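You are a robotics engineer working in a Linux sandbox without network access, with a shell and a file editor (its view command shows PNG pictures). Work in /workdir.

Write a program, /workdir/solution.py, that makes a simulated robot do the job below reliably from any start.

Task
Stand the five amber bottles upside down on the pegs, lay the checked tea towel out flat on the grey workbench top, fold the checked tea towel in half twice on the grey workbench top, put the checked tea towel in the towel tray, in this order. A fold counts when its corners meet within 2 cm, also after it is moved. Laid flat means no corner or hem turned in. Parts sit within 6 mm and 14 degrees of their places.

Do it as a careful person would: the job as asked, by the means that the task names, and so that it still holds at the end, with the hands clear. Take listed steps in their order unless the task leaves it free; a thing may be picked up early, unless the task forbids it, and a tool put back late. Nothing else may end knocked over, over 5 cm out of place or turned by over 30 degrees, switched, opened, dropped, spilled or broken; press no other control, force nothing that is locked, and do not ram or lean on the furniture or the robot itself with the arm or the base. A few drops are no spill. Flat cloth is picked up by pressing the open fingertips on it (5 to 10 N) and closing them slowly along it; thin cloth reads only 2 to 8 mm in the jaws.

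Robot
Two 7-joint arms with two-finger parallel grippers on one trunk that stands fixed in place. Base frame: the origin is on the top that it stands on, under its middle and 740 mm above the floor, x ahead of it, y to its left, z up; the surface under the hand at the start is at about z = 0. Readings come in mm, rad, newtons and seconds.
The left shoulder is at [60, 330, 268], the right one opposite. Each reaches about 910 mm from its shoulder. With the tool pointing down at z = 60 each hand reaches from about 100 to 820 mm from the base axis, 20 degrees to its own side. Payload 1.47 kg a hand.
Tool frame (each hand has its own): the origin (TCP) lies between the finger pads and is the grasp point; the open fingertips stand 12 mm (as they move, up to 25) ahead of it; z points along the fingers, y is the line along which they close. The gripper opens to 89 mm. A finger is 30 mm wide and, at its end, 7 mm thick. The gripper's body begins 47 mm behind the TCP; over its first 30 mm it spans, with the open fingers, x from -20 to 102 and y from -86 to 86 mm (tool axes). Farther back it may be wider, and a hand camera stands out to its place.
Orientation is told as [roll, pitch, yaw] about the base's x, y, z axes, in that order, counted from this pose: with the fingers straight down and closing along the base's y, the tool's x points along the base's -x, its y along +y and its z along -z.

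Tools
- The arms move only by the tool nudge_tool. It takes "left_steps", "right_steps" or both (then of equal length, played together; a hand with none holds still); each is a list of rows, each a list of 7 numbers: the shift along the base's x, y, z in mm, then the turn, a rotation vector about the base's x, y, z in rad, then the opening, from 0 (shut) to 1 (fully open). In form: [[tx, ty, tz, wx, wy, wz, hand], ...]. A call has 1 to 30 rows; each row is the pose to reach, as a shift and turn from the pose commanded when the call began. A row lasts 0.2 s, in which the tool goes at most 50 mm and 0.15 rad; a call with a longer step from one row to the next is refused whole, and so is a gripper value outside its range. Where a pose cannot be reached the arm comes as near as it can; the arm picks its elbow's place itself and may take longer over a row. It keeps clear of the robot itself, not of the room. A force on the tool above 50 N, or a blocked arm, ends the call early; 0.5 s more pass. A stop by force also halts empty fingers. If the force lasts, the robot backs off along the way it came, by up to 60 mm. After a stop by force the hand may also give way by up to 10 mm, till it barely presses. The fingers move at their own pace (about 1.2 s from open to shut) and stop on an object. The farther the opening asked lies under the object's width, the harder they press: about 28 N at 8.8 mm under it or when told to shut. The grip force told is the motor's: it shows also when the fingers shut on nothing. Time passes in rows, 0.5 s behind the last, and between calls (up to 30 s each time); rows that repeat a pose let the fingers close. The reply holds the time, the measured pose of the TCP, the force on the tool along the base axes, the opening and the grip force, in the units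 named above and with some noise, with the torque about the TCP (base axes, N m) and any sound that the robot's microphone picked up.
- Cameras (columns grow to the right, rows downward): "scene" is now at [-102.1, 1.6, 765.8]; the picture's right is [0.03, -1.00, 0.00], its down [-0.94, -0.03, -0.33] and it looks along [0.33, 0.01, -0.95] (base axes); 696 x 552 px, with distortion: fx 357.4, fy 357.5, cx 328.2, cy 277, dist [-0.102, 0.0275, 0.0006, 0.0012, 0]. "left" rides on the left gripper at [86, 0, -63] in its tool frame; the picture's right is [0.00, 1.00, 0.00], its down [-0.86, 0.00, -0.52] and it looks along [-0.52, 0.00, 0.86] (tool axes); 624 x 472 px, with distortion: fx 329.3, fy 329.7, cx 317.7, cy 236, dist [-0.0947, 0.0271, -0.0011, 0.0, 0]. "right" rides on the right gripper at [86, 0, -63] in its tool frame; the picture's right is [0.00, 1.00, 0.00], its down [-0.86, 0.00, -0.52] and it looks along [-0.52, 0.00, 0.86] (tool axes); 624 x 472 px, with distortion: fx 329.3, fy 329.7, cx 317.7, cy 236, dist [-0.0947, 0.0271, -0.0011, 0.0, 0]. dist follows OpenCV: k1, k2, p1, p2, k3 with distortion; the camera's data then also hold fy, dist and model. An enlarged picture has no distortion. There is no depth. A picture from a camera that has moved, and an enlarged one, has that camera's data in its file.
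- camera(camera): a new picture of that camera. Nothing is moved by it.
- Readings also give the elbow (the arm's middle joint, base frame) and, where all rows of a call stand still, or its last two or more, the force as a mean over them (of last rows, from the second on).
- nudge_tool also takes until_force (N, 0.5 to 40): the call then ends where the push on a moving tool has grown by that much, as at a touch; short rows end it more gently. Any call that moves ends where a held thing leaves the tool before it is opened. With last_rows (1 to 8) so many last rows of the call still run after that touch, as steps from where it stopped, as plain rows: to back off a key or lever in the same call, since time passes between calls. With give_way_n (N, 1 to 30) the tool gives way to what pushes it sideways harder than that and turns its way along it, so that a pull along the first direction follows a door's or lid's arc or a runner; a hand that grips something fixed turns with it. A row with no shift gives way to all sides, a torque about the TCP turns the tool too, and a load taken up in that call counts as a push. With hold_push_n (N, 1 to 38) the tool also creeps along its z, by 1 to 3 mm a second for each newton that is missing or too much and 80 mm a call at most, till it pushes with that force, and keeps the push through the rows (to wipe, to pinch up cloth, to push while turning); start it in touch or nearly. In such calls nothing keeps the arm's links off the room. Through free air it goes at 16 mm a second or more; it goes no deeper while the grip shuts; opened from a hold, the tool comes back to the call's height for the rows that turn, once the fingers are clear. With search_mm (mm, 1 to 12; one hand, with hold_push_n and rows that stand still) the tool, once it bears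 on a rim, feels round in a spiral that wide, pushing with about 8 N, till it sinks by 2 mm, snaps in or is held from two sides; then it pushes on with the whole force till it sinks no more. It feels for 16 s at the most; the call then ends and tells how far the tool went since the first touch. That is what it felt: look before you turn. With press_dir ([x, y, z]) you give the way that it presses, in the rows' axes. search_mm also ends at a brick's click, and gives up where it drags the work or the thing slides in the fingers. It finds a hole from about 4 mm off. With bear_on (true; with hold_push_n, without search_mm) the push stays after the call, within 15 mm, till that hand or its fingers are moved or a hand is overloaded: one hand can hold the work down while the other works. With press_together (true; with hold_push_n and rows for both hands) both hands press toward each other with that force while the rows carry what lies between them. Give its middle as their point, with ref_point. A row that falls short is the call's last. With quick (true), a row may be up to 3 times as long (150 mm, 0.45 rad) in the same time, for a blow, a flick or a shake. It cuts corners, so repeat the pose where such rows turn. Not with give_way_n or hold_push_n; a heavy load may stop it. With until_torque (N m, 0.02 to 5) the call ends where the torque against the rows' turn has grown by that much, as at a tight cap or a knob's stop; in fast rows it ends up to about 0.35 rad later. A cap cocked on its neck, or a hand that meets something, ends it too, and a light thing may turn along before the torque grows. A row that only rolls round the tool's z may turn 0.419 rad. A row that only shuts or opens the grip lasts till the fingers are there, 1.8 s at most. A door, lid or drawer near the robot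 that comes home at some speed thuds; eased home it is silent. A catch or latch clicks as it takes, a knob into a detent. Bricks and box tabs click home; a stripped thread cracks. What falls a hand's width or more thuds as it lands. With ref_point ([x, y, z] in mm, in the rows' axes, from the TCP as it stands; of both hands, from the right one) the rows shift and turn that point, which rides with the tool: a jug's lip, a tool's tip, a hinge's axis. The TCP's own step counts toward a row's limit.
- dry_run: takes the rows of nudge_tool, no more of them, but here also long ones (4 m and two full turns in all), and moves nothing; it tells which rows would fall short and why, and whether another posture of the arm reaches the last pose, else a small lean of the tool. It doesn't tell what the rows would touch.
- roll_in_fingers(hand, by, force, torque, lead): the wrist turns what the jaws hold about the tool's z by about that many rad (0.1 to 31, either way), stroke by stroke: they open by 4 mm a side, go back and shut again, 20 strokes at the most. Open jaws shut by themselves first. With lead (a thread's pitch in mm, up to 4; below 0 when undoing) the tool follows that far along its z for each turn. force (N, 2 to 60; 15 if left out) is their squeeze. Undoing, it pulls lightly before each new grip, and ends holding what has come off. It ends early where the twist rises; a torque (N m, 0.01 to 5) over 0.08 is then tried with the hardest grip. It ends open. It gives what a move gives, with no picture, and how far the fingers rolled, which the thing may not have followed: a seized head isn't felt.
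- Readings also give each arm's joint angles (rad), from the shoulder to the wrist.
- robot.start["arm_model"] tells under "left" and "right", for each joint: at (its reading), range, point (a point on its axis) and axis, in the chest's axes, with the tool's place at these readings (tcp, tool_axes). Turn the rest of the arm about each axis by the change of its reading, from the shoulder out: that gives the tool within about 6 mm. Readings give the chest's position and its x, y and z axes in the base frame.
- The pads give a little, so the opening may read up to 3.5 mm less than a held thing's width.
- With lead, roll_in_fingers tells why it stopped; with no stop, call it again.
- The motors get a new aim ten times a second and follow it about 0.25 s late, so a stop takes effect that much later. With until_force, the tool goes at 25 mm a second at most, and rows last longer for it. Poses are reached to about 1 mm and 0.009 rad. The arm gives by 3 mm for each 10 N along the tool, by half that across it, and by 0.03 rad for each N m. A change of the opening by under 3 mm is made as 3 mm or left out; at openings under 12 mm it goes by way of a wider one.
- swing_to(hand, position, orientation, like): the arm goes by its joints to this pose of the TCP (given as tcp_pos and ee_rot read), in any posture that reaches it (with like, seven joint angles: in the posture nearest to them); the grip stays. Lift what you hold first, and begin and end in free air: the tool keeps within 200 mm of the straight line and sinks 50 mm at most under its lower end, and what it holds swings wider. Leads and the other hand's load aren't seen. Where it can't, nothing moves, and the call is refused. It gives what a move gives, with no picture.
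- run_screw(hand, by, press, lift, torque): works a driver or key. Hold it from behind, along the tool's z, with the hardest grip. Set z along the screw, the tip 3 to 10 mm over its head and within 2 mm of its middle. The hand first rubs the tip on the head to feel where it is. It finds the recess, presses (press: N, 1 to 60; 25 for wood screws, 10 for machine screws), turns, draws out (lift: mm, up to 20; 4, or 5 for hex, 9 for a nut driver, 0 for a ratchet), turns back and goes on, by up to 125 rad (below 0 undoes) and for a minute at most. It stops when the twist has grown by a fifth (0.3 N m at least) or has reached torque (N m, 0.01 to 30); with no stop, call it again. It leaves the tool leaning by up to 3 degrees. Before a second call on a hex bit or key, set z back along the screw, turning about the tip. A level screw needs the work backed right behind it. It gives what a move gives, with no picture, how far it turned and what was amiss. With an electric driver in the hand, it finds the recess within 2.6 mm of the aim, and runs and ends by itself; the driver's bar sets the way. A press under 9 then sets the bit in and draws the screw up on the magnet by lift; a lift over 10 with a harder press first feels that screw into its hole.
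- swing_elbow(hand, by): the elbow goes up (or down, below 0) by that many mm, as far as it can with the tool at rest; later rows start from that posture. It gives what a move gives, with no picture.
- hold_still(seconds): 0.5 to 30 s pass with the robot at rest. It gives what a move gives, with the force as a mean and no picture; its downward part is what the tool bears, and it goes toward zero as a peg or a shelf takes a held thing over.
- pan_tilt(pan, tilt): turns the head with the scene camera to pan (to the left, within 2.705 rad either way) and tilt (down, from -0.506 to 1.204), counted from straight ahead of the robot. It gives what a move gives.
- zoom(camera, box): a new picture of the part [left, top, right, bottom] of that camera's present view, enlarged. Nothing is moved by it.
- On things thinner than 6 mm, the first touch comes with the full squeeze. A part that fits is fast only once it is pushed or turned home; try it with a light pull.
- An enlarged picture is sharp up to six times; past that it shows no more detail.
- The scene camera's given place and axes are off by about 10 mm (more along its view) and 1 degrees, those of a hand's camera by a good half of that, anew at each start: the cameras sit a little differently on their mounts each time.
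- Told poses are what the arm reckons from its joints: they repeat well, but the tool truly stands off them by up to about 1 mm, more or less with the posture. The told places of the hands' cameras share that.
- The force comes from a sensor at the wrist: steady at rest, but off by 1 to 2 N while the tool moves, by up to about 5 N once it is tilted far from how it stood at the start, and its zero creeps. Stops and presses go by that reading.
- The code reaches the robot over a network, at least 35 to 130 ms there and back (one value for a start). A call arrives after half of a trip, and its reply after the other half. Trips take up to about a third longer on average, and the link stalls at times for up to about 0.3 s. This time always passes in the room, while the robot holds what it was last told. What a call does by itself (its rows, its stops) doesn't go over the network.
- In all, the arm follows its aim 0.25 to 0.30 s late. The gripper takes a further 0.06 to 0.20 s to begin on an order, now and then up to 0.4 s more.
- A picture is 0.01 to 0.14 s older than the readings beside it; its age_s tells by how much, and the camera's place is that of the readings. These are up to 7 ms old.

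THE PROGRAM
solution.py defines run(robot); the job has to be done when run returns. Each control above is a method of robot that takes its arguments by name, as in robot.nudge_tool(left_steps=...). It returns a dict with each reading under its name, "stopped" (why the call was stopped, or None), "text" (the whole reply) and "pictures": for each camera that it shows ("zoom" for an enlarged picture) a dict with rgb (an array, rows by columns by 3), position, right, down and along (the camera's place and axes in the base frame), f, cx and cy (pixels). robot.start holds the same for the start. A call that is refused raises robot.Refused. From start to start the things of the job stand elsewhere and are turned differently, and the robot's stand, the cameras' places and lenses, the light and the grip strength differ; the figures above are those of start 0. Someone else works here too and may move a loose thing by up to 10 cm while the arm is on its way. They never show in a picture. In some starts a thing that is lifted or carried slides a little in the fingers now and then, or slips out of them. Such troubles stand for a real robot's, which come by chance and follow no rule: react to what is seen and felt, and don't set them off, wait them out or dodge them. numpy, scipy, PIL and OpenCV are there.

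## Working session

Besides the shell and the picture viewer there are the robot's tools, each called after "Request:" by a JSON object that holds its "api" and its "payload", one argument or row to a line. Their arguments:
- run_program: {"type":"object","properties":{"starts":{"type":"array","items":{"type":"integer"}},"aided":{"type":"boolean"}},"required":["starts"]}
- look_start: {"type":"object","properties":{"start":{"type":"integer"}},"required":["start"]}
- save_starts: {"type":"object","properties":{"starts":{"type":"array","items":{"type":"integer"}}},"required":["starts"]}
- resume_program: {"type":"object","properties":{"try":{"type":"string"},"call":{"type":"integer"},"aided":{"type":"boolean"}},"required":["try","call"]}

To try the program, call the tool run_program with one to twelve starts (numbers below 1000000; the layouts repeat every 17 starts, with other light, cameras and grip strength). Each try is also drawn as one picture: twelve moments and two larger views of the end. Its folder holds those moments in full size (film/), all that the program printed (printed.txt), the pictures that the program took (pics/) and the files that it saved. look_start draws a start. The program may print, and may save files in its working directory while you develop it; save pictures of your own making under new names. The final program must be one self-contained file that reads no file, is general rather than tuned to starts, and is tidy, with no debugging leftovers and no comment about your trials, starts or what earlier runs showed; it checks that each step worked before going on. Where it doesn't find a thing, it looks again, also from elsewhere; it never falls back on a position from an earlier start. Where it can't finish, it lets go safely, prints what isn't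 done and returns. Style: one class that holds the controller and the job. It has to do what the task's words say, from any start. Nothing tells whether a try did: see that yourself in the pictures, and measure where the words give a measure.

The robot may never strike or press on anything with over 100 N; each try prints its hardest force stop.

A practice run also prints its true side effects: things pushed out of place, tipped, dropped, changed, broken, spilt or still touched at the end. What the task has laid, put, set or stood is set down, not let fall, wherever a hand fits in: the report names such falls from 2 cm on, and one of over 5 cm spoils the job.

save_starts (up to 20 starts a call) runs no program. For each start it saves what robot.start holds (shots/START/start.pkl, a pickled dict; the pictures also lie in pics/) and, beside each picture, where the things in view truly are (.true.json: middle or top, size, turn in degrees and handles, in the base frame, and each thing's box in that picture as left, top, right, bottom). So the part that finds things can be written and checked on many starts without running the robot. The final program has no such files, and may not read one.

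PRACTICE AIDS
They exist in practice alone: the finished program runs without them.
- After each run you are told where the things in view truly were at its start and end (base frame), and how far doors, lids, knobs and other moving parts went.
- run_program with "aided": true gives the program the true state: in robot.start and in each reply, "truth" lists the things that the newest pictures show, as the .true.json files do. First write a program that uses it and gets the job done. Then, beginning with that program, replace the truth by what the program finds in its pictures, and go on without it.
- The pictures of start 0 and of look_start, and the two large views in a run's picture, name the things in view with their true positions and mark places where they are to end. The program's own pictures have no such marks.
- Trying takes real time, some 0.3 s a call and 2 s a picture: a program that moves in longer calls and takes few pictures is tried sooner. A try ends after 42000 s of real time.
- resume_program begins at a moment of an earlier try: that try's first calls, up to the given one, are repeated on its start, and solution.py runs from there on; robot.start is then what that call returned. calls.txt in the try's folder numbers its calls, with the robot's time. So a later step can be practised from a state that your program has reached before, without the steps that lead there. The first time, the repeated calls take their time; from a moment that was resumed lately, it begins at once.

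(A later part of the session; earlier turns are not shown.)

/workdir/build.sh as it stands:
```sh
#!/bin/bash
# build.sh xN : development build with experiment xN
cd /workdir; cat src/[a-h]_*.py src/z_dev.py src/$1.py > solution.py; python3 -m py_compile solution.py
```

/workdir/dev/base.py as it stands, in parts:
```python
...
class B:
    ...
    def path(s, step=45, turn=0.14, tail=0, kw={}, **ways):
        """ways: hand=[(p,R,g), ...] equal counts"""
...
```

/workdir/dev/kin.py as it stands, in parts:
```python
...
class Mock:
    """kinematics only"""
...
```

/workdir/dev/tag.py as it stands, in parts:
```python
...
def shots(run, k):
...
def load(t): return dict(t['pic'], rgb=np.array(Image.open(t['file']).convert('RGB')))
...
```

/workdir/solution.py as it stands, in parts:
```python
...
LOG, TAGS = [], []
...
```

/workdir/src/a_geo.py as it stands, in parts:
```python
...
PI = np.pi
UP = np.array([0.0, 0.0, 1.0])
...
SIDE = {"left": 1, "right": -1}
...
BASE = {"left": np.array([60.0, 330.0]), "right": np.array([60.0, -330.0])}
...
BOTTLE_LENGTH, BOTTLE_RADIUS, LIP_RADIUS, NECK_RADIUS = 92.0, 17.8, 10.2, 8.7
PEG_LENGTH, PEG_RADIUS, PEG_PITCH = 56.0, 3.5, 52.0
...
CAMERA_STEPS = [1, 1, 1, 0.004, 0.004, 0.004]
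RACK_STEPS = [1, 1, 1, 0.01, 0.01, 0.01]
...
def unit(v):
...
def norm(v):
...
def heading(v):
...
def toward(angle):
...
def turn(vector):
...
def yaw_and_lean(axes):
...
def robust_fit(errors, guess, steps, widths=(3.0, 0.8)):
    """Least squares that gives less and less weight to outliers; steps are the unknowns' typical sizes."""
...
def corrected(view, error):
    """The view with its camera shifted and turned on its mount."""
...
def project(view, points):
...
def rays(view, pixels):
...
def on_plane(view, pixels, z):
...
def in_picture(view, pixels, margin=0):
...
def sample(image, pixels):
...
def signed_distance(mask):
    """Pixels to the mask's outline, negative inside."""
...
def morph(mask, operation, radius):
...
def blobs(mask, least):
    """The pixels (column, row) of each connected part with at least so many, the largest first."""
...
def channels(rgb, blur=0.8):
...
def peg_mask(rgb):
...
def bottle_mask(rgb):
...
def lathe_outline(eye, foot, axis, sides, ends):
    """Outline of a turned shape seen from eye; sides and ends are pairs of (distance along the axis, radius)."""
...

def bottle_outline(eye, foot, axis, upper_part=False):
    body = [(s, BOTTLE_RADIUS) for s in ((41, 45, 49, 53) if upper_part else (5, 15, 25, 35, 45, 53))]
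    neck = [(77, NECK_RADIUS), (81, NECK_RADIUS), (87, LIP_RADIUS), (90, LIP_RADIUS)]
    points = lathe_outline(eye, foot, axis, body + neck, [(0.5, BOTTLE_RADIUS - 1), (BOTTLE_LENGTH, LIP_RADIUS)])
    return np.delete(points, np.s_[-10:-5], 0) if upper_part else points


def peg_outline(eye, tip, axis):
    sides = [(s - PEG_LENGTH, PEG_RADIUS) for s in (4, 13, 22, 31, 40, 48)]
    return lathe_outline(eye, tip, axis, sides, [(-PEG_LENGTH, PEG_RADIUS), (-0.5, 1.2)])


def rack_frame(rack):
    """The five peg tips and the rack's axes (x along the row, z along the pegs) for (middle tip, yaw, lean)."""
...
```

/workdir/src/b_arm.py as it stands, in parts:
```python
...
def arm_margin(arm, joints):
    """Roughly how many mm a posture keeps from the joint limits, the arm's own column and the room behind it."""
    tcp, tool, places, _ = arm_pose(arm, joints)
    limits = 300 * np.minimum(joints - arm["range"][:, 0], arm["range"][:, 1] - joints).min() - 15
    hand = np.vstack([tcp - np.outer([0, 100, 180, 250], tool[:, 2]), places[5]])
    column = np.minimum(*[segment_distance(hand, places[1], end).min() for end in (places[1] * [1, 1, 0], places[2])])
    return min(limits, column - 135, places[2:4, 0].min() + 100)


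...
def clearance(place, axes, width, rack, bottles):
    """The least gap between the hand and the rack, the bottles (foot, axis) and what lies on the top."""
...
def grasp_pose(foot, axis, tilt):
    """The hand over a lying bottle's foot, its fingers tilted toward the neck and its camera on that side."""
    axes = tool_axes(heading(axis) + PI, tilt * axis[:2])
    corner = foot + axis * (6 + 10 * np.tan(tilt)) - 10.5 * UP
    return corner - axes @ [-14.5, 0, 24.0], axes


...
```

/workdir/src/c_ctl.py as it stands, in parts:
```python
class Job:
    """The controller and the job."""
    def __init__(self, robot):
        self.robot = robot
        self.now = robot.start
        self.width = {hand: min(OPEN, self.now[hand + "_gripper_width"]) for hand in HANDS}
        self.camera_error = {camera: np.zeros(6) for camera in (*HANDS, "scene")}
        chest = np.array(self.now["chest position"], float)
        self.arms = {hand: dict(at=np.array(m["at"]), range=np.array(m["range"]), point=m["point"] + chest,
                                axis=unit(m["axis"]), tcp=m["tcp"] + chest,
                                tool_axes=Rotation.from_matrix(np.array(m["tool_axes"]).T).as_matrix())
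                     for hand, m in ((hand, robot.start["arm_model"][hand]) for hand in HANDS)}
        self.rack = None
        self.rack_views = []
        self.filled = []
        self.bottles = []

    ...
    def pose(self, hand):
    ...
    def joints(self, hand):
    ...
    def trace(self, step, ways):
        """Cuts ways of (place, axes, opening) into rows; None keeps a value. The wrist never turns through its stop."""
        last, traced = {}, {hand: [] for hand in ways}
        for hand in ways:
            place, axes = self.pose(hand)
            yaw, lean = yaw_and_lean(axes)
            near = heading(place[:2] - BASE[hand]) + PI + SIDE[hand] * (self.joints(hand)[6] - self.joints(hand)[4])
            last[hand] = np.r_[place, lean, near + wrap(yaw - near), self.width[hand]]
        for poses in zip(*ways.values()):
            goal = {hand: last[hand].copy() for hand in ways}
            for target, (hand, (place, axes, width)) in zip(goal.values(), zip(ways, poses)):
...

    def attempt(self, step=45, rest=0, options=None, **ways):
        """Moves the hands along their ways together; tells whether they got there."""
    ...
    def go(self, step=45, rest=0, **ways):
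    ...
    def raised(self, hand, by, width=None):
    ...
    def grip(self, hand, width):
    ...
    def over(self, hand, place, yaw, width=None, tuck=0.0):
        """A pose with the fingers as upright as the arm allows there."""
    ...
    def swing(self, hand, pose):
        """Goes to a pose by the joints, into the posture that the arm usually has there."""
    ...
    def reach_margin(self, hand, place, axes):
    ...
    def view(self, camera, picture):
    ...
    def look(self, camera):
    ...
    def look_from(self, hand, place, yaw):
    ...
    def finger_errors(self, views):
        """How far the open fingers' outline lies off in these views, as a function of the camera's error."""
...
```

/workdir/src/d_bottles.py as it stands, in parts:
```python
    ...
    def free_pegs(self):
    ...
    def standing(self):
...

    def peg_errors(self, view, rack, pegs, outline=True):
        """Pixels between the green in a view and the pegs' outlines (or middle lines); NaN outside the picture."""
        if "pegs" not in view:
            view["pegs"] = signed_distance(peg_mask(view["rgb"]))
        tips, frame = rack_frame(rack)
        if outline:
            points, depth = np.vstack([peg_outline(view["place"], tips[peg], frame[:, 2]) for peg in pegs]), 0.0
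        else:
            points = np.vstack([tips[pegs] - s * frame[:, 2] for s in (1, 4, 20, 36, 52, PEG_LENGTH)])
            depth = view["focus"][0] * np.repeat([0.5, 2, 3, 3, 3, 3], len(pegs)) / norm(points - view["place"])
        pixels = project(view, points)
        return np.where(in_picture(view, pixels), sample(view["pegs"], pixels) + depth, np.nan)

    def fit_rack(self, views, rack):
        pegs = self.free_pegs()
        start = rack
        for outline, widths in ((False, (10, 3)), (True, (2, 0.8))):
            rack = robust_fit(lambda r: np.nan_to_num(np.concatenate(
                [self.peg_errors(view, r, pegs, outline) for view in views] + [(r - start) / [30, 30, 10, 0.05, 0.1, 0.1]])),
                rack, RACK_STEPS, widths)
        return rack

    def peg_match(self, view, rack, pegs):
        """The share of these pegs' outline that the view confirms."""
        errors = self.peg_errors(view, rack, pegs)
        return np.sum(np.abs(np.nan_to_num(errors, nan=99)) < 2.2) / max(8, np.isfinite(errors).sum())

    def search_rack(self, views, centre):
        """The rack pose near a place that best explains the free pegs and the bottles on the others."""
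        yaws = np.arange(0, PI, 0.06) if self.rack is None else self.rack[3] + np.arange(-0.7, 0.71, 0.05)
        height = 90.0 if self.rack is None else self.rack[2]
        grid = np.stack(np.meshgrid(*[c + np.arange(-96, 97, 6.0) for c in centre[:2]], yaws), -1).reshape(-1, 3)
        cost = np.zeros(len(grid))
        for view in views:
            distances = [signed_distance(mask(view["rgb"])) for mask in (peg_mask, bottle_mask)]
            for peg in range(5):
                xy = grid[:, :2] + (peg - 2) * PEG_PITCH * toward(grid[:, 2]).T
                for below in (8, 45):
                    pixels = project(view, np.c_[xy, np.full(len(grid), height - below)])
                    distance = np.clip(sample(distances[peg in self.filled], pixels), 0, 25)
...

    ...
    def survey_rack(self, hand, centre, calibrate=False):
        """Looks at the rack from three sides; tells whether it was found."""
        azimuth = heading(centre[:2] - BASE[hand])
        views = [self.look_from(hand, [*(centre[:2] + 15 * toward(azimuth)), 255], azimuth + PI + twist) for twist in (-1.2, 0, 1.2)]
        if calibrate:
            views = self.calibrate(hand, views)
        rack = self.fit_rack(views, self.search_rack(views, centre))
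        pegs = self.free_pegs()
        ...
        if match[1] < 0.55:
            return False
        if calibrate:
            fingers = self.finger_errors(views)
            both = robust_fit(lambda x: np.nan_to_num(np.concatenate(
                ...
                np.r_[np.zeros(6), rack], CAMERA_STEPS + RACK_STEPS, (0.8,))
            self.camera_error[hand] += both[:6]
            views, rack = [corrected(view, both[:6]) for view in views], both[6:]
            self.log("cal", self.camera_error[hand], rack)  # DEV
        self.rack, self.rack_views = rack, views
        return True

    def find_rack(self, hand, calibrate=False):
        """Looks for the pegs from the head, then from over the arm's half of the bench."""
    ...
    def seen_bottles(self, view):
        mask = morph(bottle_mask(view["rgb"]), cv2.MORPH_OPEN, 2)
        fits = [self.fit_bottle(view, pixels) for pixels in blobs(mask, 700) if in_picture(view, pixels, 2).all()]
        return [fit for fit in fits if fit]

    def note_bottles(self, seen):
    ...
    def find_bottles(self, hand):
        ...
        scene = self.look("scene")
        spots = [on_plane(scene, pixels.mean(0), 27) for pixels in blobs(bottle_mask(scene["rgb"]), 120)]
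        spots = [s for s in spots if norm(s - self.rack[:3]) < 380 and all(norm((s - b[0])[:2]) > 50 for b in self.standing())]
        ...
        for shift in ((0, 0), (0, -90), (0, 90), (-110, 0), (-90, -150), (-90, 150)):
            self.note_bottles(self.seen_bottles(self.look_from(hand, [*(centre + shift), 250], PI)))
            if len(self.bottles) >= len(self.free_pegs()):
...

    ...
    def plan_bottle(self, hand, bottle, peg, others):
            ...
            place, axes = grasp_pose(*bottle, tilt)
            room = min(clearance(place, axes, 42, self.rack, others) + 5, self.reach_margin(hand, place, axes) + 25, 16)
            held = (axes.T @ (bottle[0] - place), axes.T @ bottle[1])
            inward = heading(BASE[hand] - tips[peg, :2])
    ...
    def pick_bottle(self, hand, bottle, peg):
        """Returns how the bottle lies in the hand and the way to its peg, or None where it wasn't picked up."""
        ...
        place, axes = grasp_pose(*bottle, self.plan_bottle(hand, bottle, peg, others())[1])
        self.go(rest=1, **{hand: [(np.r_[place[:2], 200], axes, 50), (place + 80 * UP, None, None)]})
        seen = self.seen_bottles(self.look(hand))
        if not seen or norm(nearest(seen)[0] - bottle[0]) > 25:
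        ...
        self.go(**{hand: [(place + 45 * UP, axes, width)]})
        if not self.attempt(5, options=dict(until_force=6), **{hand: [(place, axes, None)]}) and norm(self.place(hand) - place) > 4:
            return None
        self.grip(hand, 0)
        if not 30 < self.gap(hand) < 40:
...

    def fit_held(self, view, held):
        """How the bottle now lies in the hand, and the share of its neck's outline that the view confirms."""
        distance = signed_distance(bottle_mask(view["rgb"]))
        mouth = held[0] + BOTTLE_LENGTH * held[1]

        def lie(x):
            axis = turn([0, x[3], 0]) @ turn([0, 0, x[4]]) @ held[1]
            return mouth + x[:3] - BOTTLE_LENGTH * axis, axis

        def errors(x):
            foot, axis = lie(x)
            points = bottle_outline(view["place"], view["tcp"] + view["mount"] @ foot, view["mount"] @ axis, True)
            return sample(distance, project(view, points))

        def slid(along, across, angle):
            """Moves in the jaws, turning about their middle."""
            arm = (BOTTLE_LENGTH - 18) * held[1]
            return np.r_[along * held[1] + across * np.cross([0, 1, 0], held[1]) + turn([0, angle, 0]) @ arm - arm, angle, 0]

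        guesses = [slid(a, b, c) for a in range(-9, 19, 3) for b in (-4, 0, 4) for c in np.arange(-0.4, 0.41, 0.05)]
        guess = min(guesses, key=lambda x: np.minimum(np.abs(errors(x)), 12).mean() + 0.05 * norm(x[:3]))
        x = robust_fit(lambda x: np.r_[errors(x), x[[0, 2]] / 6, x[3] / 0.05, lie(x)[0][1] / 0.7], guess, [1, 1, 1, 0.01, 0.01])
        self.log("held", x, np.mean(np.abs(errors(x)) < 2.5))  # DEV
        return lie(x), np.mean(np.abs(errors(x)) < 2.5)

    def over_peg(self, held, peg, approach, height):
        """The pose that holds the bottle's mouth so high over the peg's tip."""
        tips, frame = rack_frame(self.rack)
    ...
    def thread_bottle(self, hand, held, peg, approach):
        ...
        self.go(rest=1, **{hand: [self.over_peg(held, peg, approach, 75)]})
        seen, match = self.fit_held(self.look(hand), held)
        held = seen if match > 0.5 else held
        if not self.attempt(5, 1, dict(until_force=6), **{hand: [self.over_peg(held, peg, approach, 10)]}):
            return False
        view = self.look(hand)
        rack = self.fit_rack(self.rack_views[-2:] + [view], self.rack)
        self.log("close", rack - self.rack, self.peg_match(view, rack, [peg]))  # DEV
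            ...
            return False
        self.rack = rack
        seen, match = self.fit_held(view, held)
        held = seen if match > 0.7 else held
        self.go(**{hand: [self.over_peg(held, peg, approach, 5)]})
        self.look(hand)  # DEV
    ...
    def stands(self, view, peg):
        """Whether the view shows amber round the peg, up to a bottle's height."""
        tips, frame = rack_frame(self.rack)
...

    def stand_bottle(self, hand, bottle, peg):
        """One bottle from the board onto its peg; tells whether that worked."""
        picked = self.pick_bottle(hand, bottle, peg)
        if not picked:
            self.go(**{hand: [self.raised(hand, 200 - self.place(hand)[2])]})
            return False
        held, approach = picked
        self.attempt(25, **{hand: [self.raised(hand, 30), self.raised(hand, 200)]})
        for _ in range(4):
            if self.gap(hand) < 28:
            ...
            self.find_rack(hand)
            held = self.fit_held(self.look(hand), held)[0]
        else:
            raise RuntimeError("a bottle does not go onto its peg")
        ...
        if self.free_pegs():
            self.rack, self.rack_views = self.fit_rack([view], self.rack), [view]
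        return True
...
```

View /tmp/m1.png

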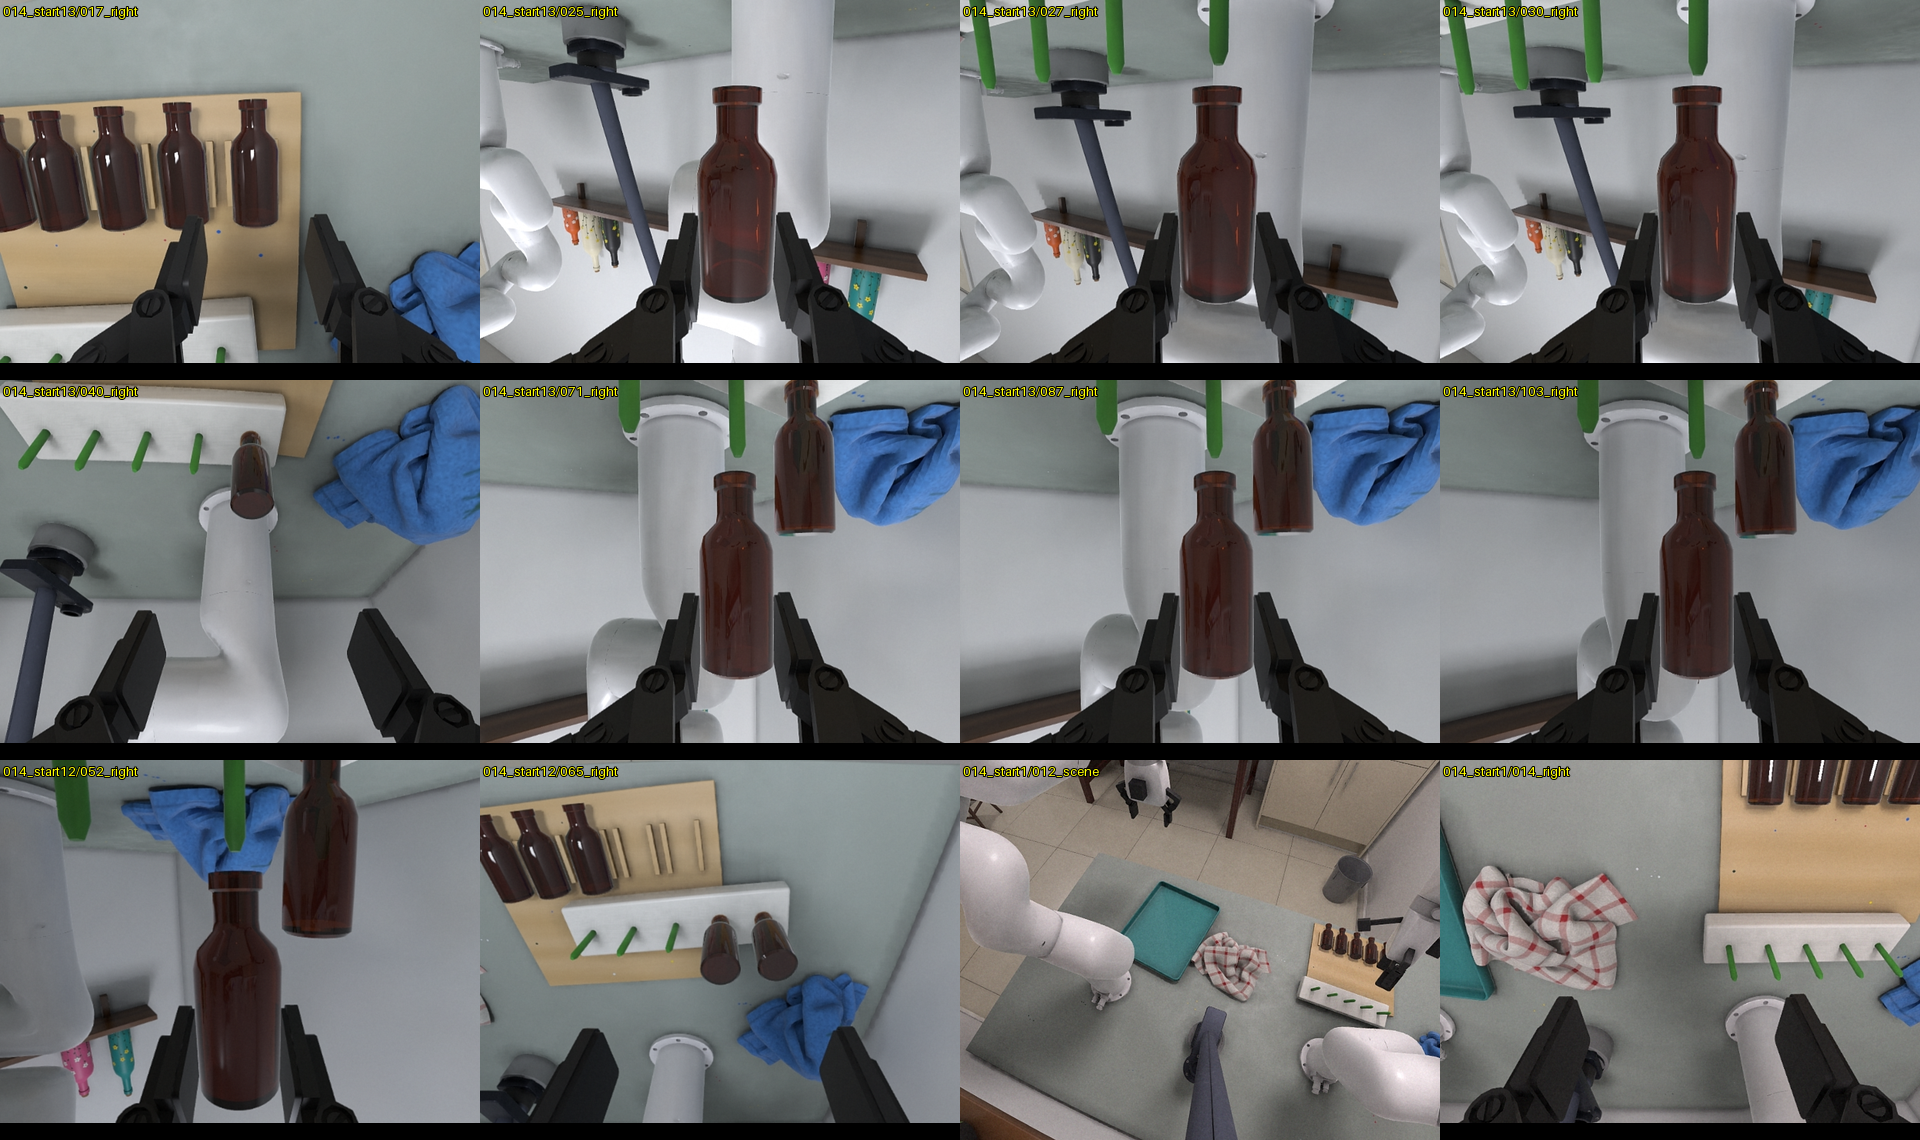

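```bash
cd /workdir; python3 - <<'E'
p='/workdir/src/d_bottles.py'; s=open(p).read()
def sub(a,b,new):
    global s
    i=s.index(a); j=s.index(b,i); s=s[:i]+new+s[j:]
sub('    def peg_errors','    def search_rack','''    def peg_errors(self, view, rack, pegs, outline=True):
        """How far (mm) the pegs' outlines or middle lines lie off the green in a view, as a function of the rack's
        pose and the camera's error; only the points count that the given pose puts in the picture."""
        distance = signed_distance(peg_mask(view["rgb"]))
        depths = 0.0 if outline else np.repeat([0.5, 2, 3, 3, 3, 3], len(pegs))

        def points(rack):
            tips, frame = rack_frame(rack)
            if outline:
                return np.vstack([peg_outline(view["place"], tips[peg], frame[:, 2]) for peg in pegs])
            return np.vstack([tips[pegs] - s * frame[:, 2] for s in (1, 4, 20, 36, 52, PEG_LENGTH)])
        seen = in_picture(view, project(view, points(rack)), 6)
        scale = (points(rack) - view["place"]) @ view["axes"][:, 2] / view["focus"][0]
        return lambda rack, error=np.zeros(6): (sample(distance, project(corrected(view, error), points(rack))) * scale + depths)[seen]

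    def fit_rack(self, views, start):
        rack = start
        for outline, widths in ((False, (8, 3)), (True, (1.5, 0.6))):
            errors = [self.peg_errors(view, rack, self.free_pegs(), outline) for view in views]
            rack = robust_fit(lambda r: np.concatenate([e(r) for e in errors] + [(r - start) / [30, 30, 10, 0.05, 0.1, 0.1]]),
                              rack, RACK_STEPS, widths)
        return rack

    def shift_rack(self, view, peg):
        """The rack's pose as a close view of this peg and the free ones beside it shows it, or None."""
        rack, pegs = self.rack, [other for other in self.free_pegs() if abs(other - peg) <= 1]
        for outline, widths in ((False, (3,)), (True, (1.0, 0.4))):
            errors = self.peg_errors(view, rack, pegs, outline)
            rack = np.r_[robust_fit(lambda tip: np.r_[errors(np.r_[tip, rack[3:]]), (tip - self.rack[:3]) / 4],
                                    rack[:3], [0.5] * 3, widths), rack[3:]]
        self.log("close", rack - self.rack, self.peg_match(view, rack, [peg]))  # DEV
        return rack if self.peg_match(view, rack, [peg]) > 0.55 and norm(rack - self.rack) < 7 else None

    def peg_match(self, view, rack, pegs):
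        """The share of these pegs' outline that the view confirms."""
        errors = self.peg_errors(view, rack, pegs)(rack)
        return np.sum(np.abs(errors) < 1.6) / max(6, len(errors))

''')
s=s.replace('(peg_mask, bottle_mask)]','(peg_mask, dark_mask)]')
sub('            fingers = self.finger_errors(views)','            self.camera_error[hand] += both','''            fingers, errors = self.finger_errors(views), [self.peg_errors(view, rack, pegs) for view in views]
            both = robust_fit(lambda x: np.concatenate([fingers(x[:6])] + [1.3 * e(x[6:], x[:6]) for e in errors]),
                              np.r_[np.zeros(6), rack], CAMERA_STEPS + RACK_STEPS, (0.8,))
''')
sub('        azimuth = heading(centre[:2] - BASE[hand])','        if calibrate:','''        azimuth = heading(centre[:2] - BASE[hand])
        place = np.r_[centre[:2] + 15 * toward(azimuth), 255]
        self.swing(hand, self.over(hand, place, azimuth + PI - 1.2))
        views = [self.look_from(hand, place, azimuth + PI + twist) for twist in (-1.2, 0, 1.2)]
''')
s=s.replace('self.rack, self.rack_views = rack, views','self.rack = rack').replace('self.rack, self.rack_views = self.fit_rack([view], self.rack), [view]','''rack = self.fit_rack([view], self.rack)
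            self.log("settled", rack - self.rack)  # DEV
            if self.peg_match(view, self.rack, self.free_pegs()) < 0.6 and not self.survey_rack(hand, rack):
                self.find_rack(hand)''')
s=s.replace('''for pixels in blobs(mask, 700) if in_picture(view, pixels, 2).all()]''','''for pixels in blobs(mask, 700) if in_picture(view, pixels, 2).all()
                and all(norm(np.cross(foot + 35 * axis - view["place"], rays(view, pixels.mean(0)))) > 28 for foot, axis in self.standing())]''')
sub('        spots = [on_plane(scene, pixels.mean(0), 27) for pixels in blobs(bottle_mask','            self.note_bottles(self.seen','''        spots = on_plane(scene, np.argwhere(morph(bottle_mask(scene["rgb"]), cv2.MORPH_OPEN, 3))[:, ::-1], 27)
        near = norm(spots - self.rack[:3]) < 340
        for foot, _ in self.standing():
            near &= norm(np.cross(foot - 30 * UP - scene["place"], unit(spots - scene["place"]))) > 50
        centre = np.median(spots[near], 0)[:2] if near.sum() > 40 else self.rack[:2] + [160, 0]
        self.bottles = []
        for shift in ((0, 0), (60, -90), (60, 90), (-90, 120), (-90, -120), (130, 0)):
''')
s=s.replace('''        spots = on_plane(scene, np.argwhere(morph(bottle_mask(scene["rgb"]), cv2.MORPH_OPEN, 3))[:, ::-1], 27)
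''','''        amber = np.argwhere(morph(bottle_mask(scene["rgb"]), cv2.MORPH_OPEN, 3))[:, ::-1]
        spots = on_plane(scene, amber, 27) if len(amber) else np.zeros((0, 3))
''')
s=s.replace('''            room = min(clearance(place, axes, 42, self.rack, others) + 5, self.reach_margin(hand, place, axes) + 25, 16)
''','''            room = min(clearance(place, axes, 42, self.rack, others) + 5, 16,
                       *[self.reach_margin(hand, place + up * UP, axes) + 12 for up in (0, 75)])
''')
s=s.replace('''        self.go(rest=1, **{hand: [(np.r_[place[:2], 200], axes, 50), (place + 80 * UP, None, None)]})
''','''        self.swing(hand, self.over(hand, [*place[:2], 240], heading(bottle[1]) + PI))
        self.go(rest=1, **{hand: [(place + 75 * UP, axes, 50)]})
''')
sub('        if not self.attempt(5, options=dict(until_force=6), **{hand: [(place, axes, None)]}) and','        self.grip(hand, 0)','''        if not self.attempt(5, options=dict(until_force=6), **{hand: [(place, axes, None)]}):
            if norm(self.place(hand) - place) > 4:
                return None
            self.go(**{hand: [self.raised(hand, 1.5)]})
''')
s=s.replace('''            self.go(**{hand: [self.raised(hand, 200 - self.place(hand)[2])]})
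            return False
        held, approach = picked
        self.attempt(25, **{hand: [self.raised(hand, 30), self.raised(hand, 200)]})
''','''            return False
        held, approach = picked
''').replace('''        picked = self.pick_bottle(hand, bottle, peg)
''','''        picked = self.pick_bottle(hand, bottle, peg)
        self.attempt(30, **{hand: [self.raised(hand, max(0, 110 - self.place(hand)[2])),
                                   self.over(hand, [*self.place(hand)[:2], 250], yaw_and_lean(self.pose(hand)[1])[0])]})
''')
sub('        rack = self.fit_rack(self.rack_views[-2:]','        self.rack = rack\n        seen','''        rack = self.shift_rack(view, peg)
        if rack is None:
            return False
''')
sub('        """Whether the view shows amber round','    def stand_bottle(','''        """Whether the view shows dark glass in the peg's place, up to a bottle's height."""
        tips, frame = rack_frame(self.rack)
        pixels = project(view, tips[peg] + np.outer(np.arange(-30, 26, 5), frame[:, 2]))
        light = sample(np.maximum.reduce(channels(view["rgb"])), pixels)
        return sample(peg_mask(view["rgb"]).astype(float), pixels).mean() < 0.2 and np.median(light) < 125

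''')
sub('    def fit_held','    def over_peg','''    def fit_held(self, view, held):
        """How the bottle lies in the hand: as before, unless the view shows that it has slid."""
        distance = signed_distance(bottle_mask(view["rgb"]))

        def lie(x):
            """Moved along and across its axis in the jaws, and turned about their middle."""
            axis = turn([0, x[2], 0]) @ held[1]
            return held[0] + 18 * (held[1] - axis) + x[0] * held[1] + x[1] * np.cross([0, 1, 0], held[1]), axis

        def errors(x):
            foot, axis = lie(x)
            foot, axis = foot + [0, x[3], 0], turn([0, 0, x[4]]) @ axis
            points = bottle_outline(view["place"], view["tcp"] + view["mount"] @ foot, view["mount"] @ axis)
            return sample(distance, project(view, points)) - x[5]

        guesses = [(a, b, c, 0, 0, 0) for a in range(-9, 19, 3) for b in (-4, 0, 4) for c in np.arange(-0.4, 0.41, 0.05)]
        guess = min(guesses, key=lambda x: np.minimum(np.abs(errors(x)), 12).mean() + 0.05 * norm(np.array(x[:3]) * [1, 1, 60]))
        x = robust_fit(lambda x: np.r_[errors(x), x / [3, 1, 0.03, 1, 0.02, 1]], guess, [1, 1, 0.01, 1, 0.01, 0.3], (3, 1))
        match = np.mean(np.abs(errors(x)) < 2.5)
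        moved = (lie(x)[0] + BOTTLE_LENGTH * lie(x)[1]) - (held[0] + BOTTLE_LENGTH * held[1])
        self.log("held", x, match, moved, held[0], held[1])  # DEV
        if match < 0.6:
            return held
        foot, axis = lie(x) if norm(moved) > 3.5 else (held[0] + x[0] * held[1], held[1])
        return foot * [1, 0, 1] + [0, x[3], 0], unit(axis * [1, 0, 1] + [0, x[4] * axis[0], 0])

''')
s=s.replace('''        seen, match = self.fit_held(self.look(hand), held)
        held = seen if match > 0.5 else held
''','''        grasped, held = held, self.fit_held(self.look(hand), held)
''').replace('''        seen, match = self.fit_held(view, held)
        held = seen if match > 0.7 else held
''','''        held = self.fit_held(view, grasped)
''').replace('''            held = self.fit_held(self.look(hand), held)[0]
''','')
open(p,'w').write(s)
p='/workdir/src/a_geo.py'; s=open(p).read()
sub('def bottle_outline','def peg_outline','''def bottle_outline(eye, foot, axis):
    body = [(s, BOTTLE_RADIUS) for s in (5, 15, 25, 35, 45, 53)]
    neck = [(77, NECK_RADIUS), (81, NECK_RADIUS), (87, LIP_RADIUS), (90, LIP_RADIUS)]
    return lathe_outline(eye, foot, axis, body + neck, [(0.5, BOTTLE_RADIUS - 1), (BOTTLE_LENGTH, LIP_RADIUS)])


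''')
open(p,'w').write(s)
p='/workdir/src/b_arm.py'; s=open(p).read()
s=s.replace('places[2:4, 0].min() + 100','places[2:4, 0].min() + 140').replace('- 10.5 * UP','- 9 * UP')
open(p,'w').write(s)
p='/workdir/src/c_ctl.py'; s=open(p).read()
s=s.replace('''            near = heading(place[:2] - BASE[hand]) + PI + SIDE[hand] * (self.joints(hand)[6] - self.joints(hand)[4])
''','''            joints = self.joints(hand)
            near = heading(place[:2] - BASE[hand]) + PI + SIDE[hand] * (joints[6] + joints[4] * np.cos(joints[5]))
''').replace("        self.rack_views = []\n","")
open(p,'w').write(s)
E
./build.sh x1; cat > dev/off.py <<'E'
import sys,pickle,time; sys.path.insert(0,'/workdir/dev'); from tag import *
from kin import Mock
exec(open('/workdir/solution.py').read())
def mkjob(k): return Job(Mock(k%17,False))
def mk(job,t):
    job.now=t['rep']
    if 'err' in t: job.camera_error[t['cam']]=t['err'].copy()
    return job.view(t['cam'],load(t))
E
cat > /tmp/t2.py <<'E'
exec(open('/workdir/dev/off.py').read())
for k,g,ns in ((13,17,(20,22,24)),(13,53,(56,58,69,71,82,84)),(12,None,(20,22,24)),(12,None,(40,42,44))):
    job=mkjob(k); T=shots('014',k)
    for n in ns:
        t=[t for t in T if t['n']==n][0]; v=mk(job,t)
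        b=max([b for b in t['truth'] if 'bottle' in b['name']],key=lambda b:b['centre'][2]); c=v['mount'].T@(b['centre']-v['tcp'])
        if n==ns[0]:
            th={17:18,53:31,None:22}[g]; th=np.radians(th); u=np.array([1.,0,0]); p,R=grasp_pose(np.zeros(3),u,th); p=p-1.5*UP+.8*UP; held=(R.T@-p,R.T@u)
        LOG.clear(); f,a=job.fit_held(v,held); tilt=lambda a:np.degrees(np.arccos(-(v['mount']@a)[2]))
        print(k,n,'true-prior',c-held[0]-46*held[1],'tilt true',180-b['tilt'],'prior %.1f'%tilt(held[1]),LOG[0][:75])
E
python3 /tmp/t2.py; python3 /tmp/t1.py 1 2>&1 | tail -12
```

```text
13 20 true-prior [-0.478  0.131 -0.709] tilt true 1 prior 0.7    held [-0.06, -5.39, 0.03, 0.29, 0.01, -0.13] 1.0 [-0.99, 0.0, 2.74] [-20
13 22 true-prior [-0.184  0.247 -0.475] tilt true 1 prior 0.8    held [0.11, -4.04, 0.06, 0.26, 0.01, 0.11] 0.9 [0.02, -0.0, -0.07] [-20.
13 24 true-prior [ 0.351  0.25  -0.571] tilt true 1 prior 1.2    held [0.29, -3.87, 0.05, 0.33, 0.01, 0.1] 0.9 [0.11, -0.0, 0.32] [-20.3,
13 56 true-prior [ 0.065  0.054 -0.45 ] tilt true 1 prior 0.7    held [0.63, -2.54, 0.05, 0.22, -0.0, 0.59] 0.97 [1.22, -0.0, -1.02] [-19
13 58 true-prior [ 0.086 -0.51  -0.407] tilt true 2 prior 2.5    held [0.8, -2.62, 0.05, 0.07, -0.0, 0.61] 0.97 [1.21, -0.0, -0.65] [-19.
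13 69 true-prior [ 0.63  -0.611 -0.373] tilt true 1 prior 1.0    held [1.07, -2.63, 0.05, -0.02, -0.0, 0.62] 0.97 [1.55, -0.0, -0.71] [-1
13 71 true-prior [ 0.281 -0.108 -0.623] tilt true 2 prior 2.5    held [0.64, -1.88, 0.02, -0.03, -0.0, 0.42] 0.97 [0.46, -0.0, 0.43] [-19
13 82 true-prior [ 0.247 -0.293 -0.217] tilt true 1 prior 0.7    held [0.9, -2.37, 0.04, -0.01, -0.0, 0.41] 0.97 [1.18, -0.0, -0.34] [-19
13 84 true-prior [ 0.457 -0.581 -0.798] tilt true 1 prior 1.3    held [0.4, -2.77, 0.06, -0.2, -0.0, 0.28] 0.97 [1.11, -0.0, -1.34] [-19.
12 20 true-prior [-0.061 -0.481 -0.22 ] tilt true 0 prior 0.1    held [-0.47, -3.76, 0.05, -0.21, 0.0, -0.33] 0.97 [-0.65, 0.0, 0.16] [-2
12 22 true-prior [ 0.486  0.21  -0.028] tilt true 2 prior 2.1    held [-0.09, -4.22, 0.04, -0.22, 0.0, -0.68] 0.9 [-0.54, 0.0, 0.9] [-20.
12 24 true-prior [ 0.076 -0.702 -0.341] tilt true 2 prior 2.1    held [-0.36, -4.54, 0.05, -0.39, 0.01, -0.8] 0.9 [-0.8, 0.0, 0.79] [-20.
12 40 true-prior [-0.641 -0.087 -1.927] tilt true 1 prior 0.7    held [-0.85, -2.75, 0.08, 0.32, -0.0, 0.88] 0.93 [0.26, 0.0, -3.62] [-20
12 42 true-prior [-0.382  0.066 -0.865] tilt true 2 prior 2.0    held [-0.82, -2.84, 0.08, 0.18, -0.0, 0.61] 0.9 [0.06, 0.0, -2.89] [-20.
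12 44 true-prior [ 0.155 -0.534 -1.313] tilt true 3 prior 2.8    held [-0.61, -3.07, 0.08, 0.08, -0.0, 0.59] 0.93 [0.26, 0.0, -2.9] [-20.
#1 survey_rack swing t=3.0 r0  r[240.8, -326.3, 255.0][0.549, -0.212, 1.902] F[0, 0, 0] w88.8 q[0.02, -0.5, -0.01, 2.43, 0.0, 1.8, 1.19]
   rack [232.18, -355.99, 87.99, 1.57, 0.21, 0.01] [1.0, 1.0, 1.0]
   cal [1.41, 2.07, -1.8, -0.01, -0.01, 0.01] [233.05, -355.34, 89.95, 1.56, 0.2, 0.0]
   bottle [416.86, -486.19, 0.01, 0.03] 26.5 0.46
   bottle [415.6, -431.78, 0.02, 0.05] 26.5 0.48
   bottle [413.52, -328.12, 0.02, 0.08] 26.5 0.33
   bottle [414.62, -380.1, 0.02, 0.15] 26.5 0.34
   bottle [412.67, -279.32, 0.02, 0.22] 26.5 0.3
   order [0, 1, 2, 3, 4] [16.0, 15.0, 15.0, 12.0, 12.0]
   order [4, 3, 2, 1, 0] [16.0, 15.0, 15.0, 12.0, 12.0]
   order [0, 1, 2, 3, 4] [12.0, 15.0, 15.0, 16.0, -2.0]
   order [4, 3, 2, 1, 0] [12.0, 15.0, 15.0, 16.0, -2.0]
```

```bash
cd /workdir; python3 - <<'E'
p='/workdir/src/a_geo.py'; s=open(p).read()
s=s.replace('def bottle_outline(eye, foot, axis):','def bottle_outline(eye, foot, axis, hidden=5):').replace('for s in (5, 15, 25, 35, 45, 53)]','for s in np.linspace(hidden, 53, 6)]')
open(p,'w').write(s)
p='/workdir/src/d_bottles.py'; s=open(p).read()
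s=s.replace('view["mount"] @ axis)\n            return sample(distance, project(view, points)) - x[5]','view["mount"] @ axis, 36)\n            return sample(distance, project(view, points)) - x[5]')
s=s.replace('''        self.log("held", x, match,''','''        self.dbg = errors(x * [1, 0, 0, 1, 1, 0])  # DEV
        self.log("held", x, match,''')
open(p,'w').write(s)
E
./build.sh x1; echo "        if n==ns[1]: print(job.dbg.round(1))" >> /tmp/t2.py; python3 /tmp/t2.py | cut -c1-220
```

```text
13 20 true-prior [-0.478  0.131 -0.709] tilt true 1 prior 0.7    held [-0.18, -4.19, 0.01, 0.22, 0.01, -0.06] 1.0 [-1.18, 0.0, 3.04] [-20
13 22 true-prior [-0.184  0.247 -0.475] tilt true 1 prior 0.8    held [-0.07, -4.47, 0.02, 0.09, 0.01, -0.69] 0.9 [-1.11, 0.0, 3.16] [-20
[ 1.4  0.5  0.8  0.1  0.4  0.7  0.1 -0.8 -0.2 -0.8  2.   1.2  1.6  1.1  1.5  0.9  0.4  0.6  0.6  0.8  4.4  9.1 11.6  7.2  3.3  1.4  1.2  1.5  2.   1.8]
13 24 true-prior [ 0.351  0.25  -0.571] tilt true 1 prior 1.2    held [0.05, -4.32, 0.0, 0.22, 0.01, -0.91] 0.9 [-1.26, -0.0, 4.03] [-20.
13 56 true-prior [ 0.065  0.054 -0.45 ] tilt true 1 prior 0.7    held [0.82, -1.93, 0.03, 0.41, -0.0, 0.52] 1.0 [0.74, -0.0, 0.31] [-19.8
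13 58 true-prior [ 0.086 -0.51  -0.407] tilt true 2 prior 2.5    held [0.97, -2.01, 0.03, 0.32, -0.01, 0.56] 1.0 [0.74, -0.0, 0.62] [-19.
[ 0.9  1.1  1.3  1.5  1.7  1.8 -0.3 -0.1  0.2  0.3  1.8  1.7  1.5  1.4  1.2  1.  -0.1  2.6  0.2  0.   3.   2.7  2.   2.9  2.6  1.1  1.4  1.8  0.8  1.6]
13 69 true-prior [ 0.63  -0.611 -0.373] tilt true 1 prior 1.0    held [1.28, -2.16, 0.02, 0.15, -0.0, 0.42] 1.0 [0.86, -0.0, 1.02] [-19.8
13 71 true-prior [ 0.281 -0.108 -0.623] tilt true 2 prior 2.5    held [0.78, -1.51, 0.01, 0.21, -0.01, 0.33] 1.0 [0.12, -0.0, 1.31] [-19.
13 82 true-prior [ 0.247 -0.293 -0.217] tilt true 1 prior 0.7    held [1.31, -1.86, -0.0, 0.06, -0.0, -0.23] 1.0 [-0.02, -0.0, 2.59] [-19
13 84 true-prior [ 0.457 -0.581 -0.798] tilt true 1 prior 1.3    held [0.79, -1.98, 0.0, -0.14, -0.0, -0.35] 1.0 [-0.25, -0.0, 1.95] [-19
12 20 true-prior [-0.061 -0.481 -0.22 ] tilt true 0 prior 0.1    held [-0.66, -3.62, 0.02, -0.34, 0.0, -0.76] 0.9 [-1.33, 0.0, 1.47] [-20
12 22 true-prior [ 0.486  0.21  -0.028] tilt true 2 prior 2.1    held [-0.13, -4.41, 0.04, -0.21, 0.0, -0.81] 0.9 [-0.73, 0.0, 1.32] [-20
[ 2.7  0.2  0.6  0.2  1.4  1.1 -0.2 -0.5 -0.4 -0.2  1.6 -0.6  0.7  0.9  1.2  0.4  0.  -0.9 -0.8 -0.8  6.2 10.8 13.1  9.8  6.6  1.3  1.1  1.4  2.   1.2]
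12 24 true-prior [ 0.076 -0.702 -0.341] tilt true 2 prior 2.1    held [-0.47, -4.79, 0.03, -0.3, 0.01, -1.19] 0.9 [-1.37, 0.0, 2.03] [-20
12 40 true-prior [-0.641 -0.087 -1.927] tilt true 1 prior 0.7    held [-0.95, -3.02, 0.08, 0.41, -0.01, 0.44] 0.97 [-0.01, 0.0, -3.13] [-
12 42 true-prior [-0.382  0.066 -0.865] tilt true 2 prior 2.0    held [-1.04, -3.49, 0.06, 0.17, -0.0, -0.27] 0.93 [-0.73, 0.0, -1.33] [-
[ 2.7  1.1  0.8  0.6  0.2  0.8  0.1 -0.5 -0.8 -0.4  1.5 -0.3 -0.2  0.   0.2 -0.7  0.1  5.  -0.1 -0.1  7.5  8.8  9.4  8.4  5.7  1.7  2.4  2.5  2.1  0.6]
12 44 true-prior [ 0.155 -0.534 -1.313] tilt true 3 prior 2.8    held [-0.79, -3.5, 0.07, 0.06, -0.0, -0.08] 0.93 [-0.3, 0.0, -1.85] [-20
```

```bash
cd /workdir; python3 - <<'E'
p='/workdir/src/a_geo.py'; s=open(p).read()
i=s.index('def bottle_outline'); j=s.index('def peg_outline')
s=s[:i]+'''def bottle_outline(eye, foot, axis, held=False):
    """A bottle's outline; of a held one only the part that stands clear of the fingers."""
    body = [(s, BOTTLE_RADIUS - 0.25) for s in np.linspace(36 if held else 5, 53, 6)]
    neck = [(77, NECK_RADIUS), (81, NECK_RADIUS), (87, LIP_RADIUS), (90, LIP_RADIUS)]
    points = lathe_outline(eye, foot, axis, body + neck, [(0.8, BOTTLE_RADIUS - 1), (BOTTLE_LENGTH - 0.4, LIP_RADIUS)])
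    return np.delete(points, np.s_[-10:-5], 0) if held else points


'''+s[j:]
open(p,'w').write(s)
p='/workdir/src/d_bottles.py'; s=open(p).read()
s=s.replace('@ axis, 36)','@ axis, True)').replace('x / [3, 1, 0.03, 1, 0.02, 1]','x / [2, 0.7, 0.02, 1, 0.02, 1]').replace('        self.dbg = errors(x * [1, 0, 0, 1, 1, 0])  # DEV\n','').replace('norm(moved) > 3.5','norm(moved) > 3')
open(p,'w').write(s)
E
./build.sh x1; sed -i '$d' /tmp/t2.py; python3 /tmp/t2.py | cut -c1-220 | sed 's/true-prior.*held//'
```

```text
13 20  [-0.18, -0.1, -0.0, 0.07, 0.01, 0.69] 1.0 [-0.25, 0.0, 0.18] [-20.3
13 22  [-0.03, -0.24, 0.0, 0.09, 0.01, 0.12] 1.0 [-0.06, 0.0, 0.08] [-20.3
13 24  [0.14, -0.16, 0.0, 0.16, 0.01, 0.11] 1.0 [0.11, -0.0, 0.1] [-20.3, 
13 56  [0.88, -0.17, 0.0, 0.35, -0.0, 0.39] 1.0 [0.82, -0.0, 0.34] [-19.8,
13 58  [1.06, -0.25, 0.0, 0.25, -0.01, 0.4] 1.0 [0.83, -0.0, 0.68] [-19.8,
13 69  [1.33, -0.28, 0.0, 0.09, -0.0, 0.35] 1.0 [1.08, -0.0, 0.79] [-19.8,
13 71  [0.72, -0.14, 0.0, 0.12, -0.01, 0.26] 1.0 [0.67, -0.0, 0.28] [-19.8
13 82  [1.0, 0.07, -0.0, 0.09, -0.01, -0.01] 1.0 [0.87, -0.0, 0.49] [-19.8
13 84  [0.53, 0.02, 0.0, -0.13, -0.0, -0.17] 1.0 [0.51, -0.0, 0.17] [-19.8
12 20  [-0.5, -0.06, 0.01, -0.37, 0.01, 0.02] 1.0 [-0.33, 0.0, -0.51] [-20
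12 22  [-0.13, -0.13, 0.0, -0.27, 0.01, -0.21] 1.0 [-0.06, 0.0, -0.2] [-20
12 24  [-0.39, -0.28, 0.01, -0.25, 0.01, -0.28] 1.0 [-0.33, 0.0, -0.23] [-
12 40  [-1.18, 0.13, 0.02, 0.81, -0.01, 0.4] 1.0 [-0.4, 0.0, -2.21] [-20.1
12 42  [-1.23, -0.06, 0.0, 0.52, -0.01, -0.23] 0.96 [-1.09, 0.0, -0.57] [-
12 44  [-1.02, 0.16, 0.01, 0.4, -0.01, -0.04] 0.96 [-0.64, 0.0, -1.14] [-2
```

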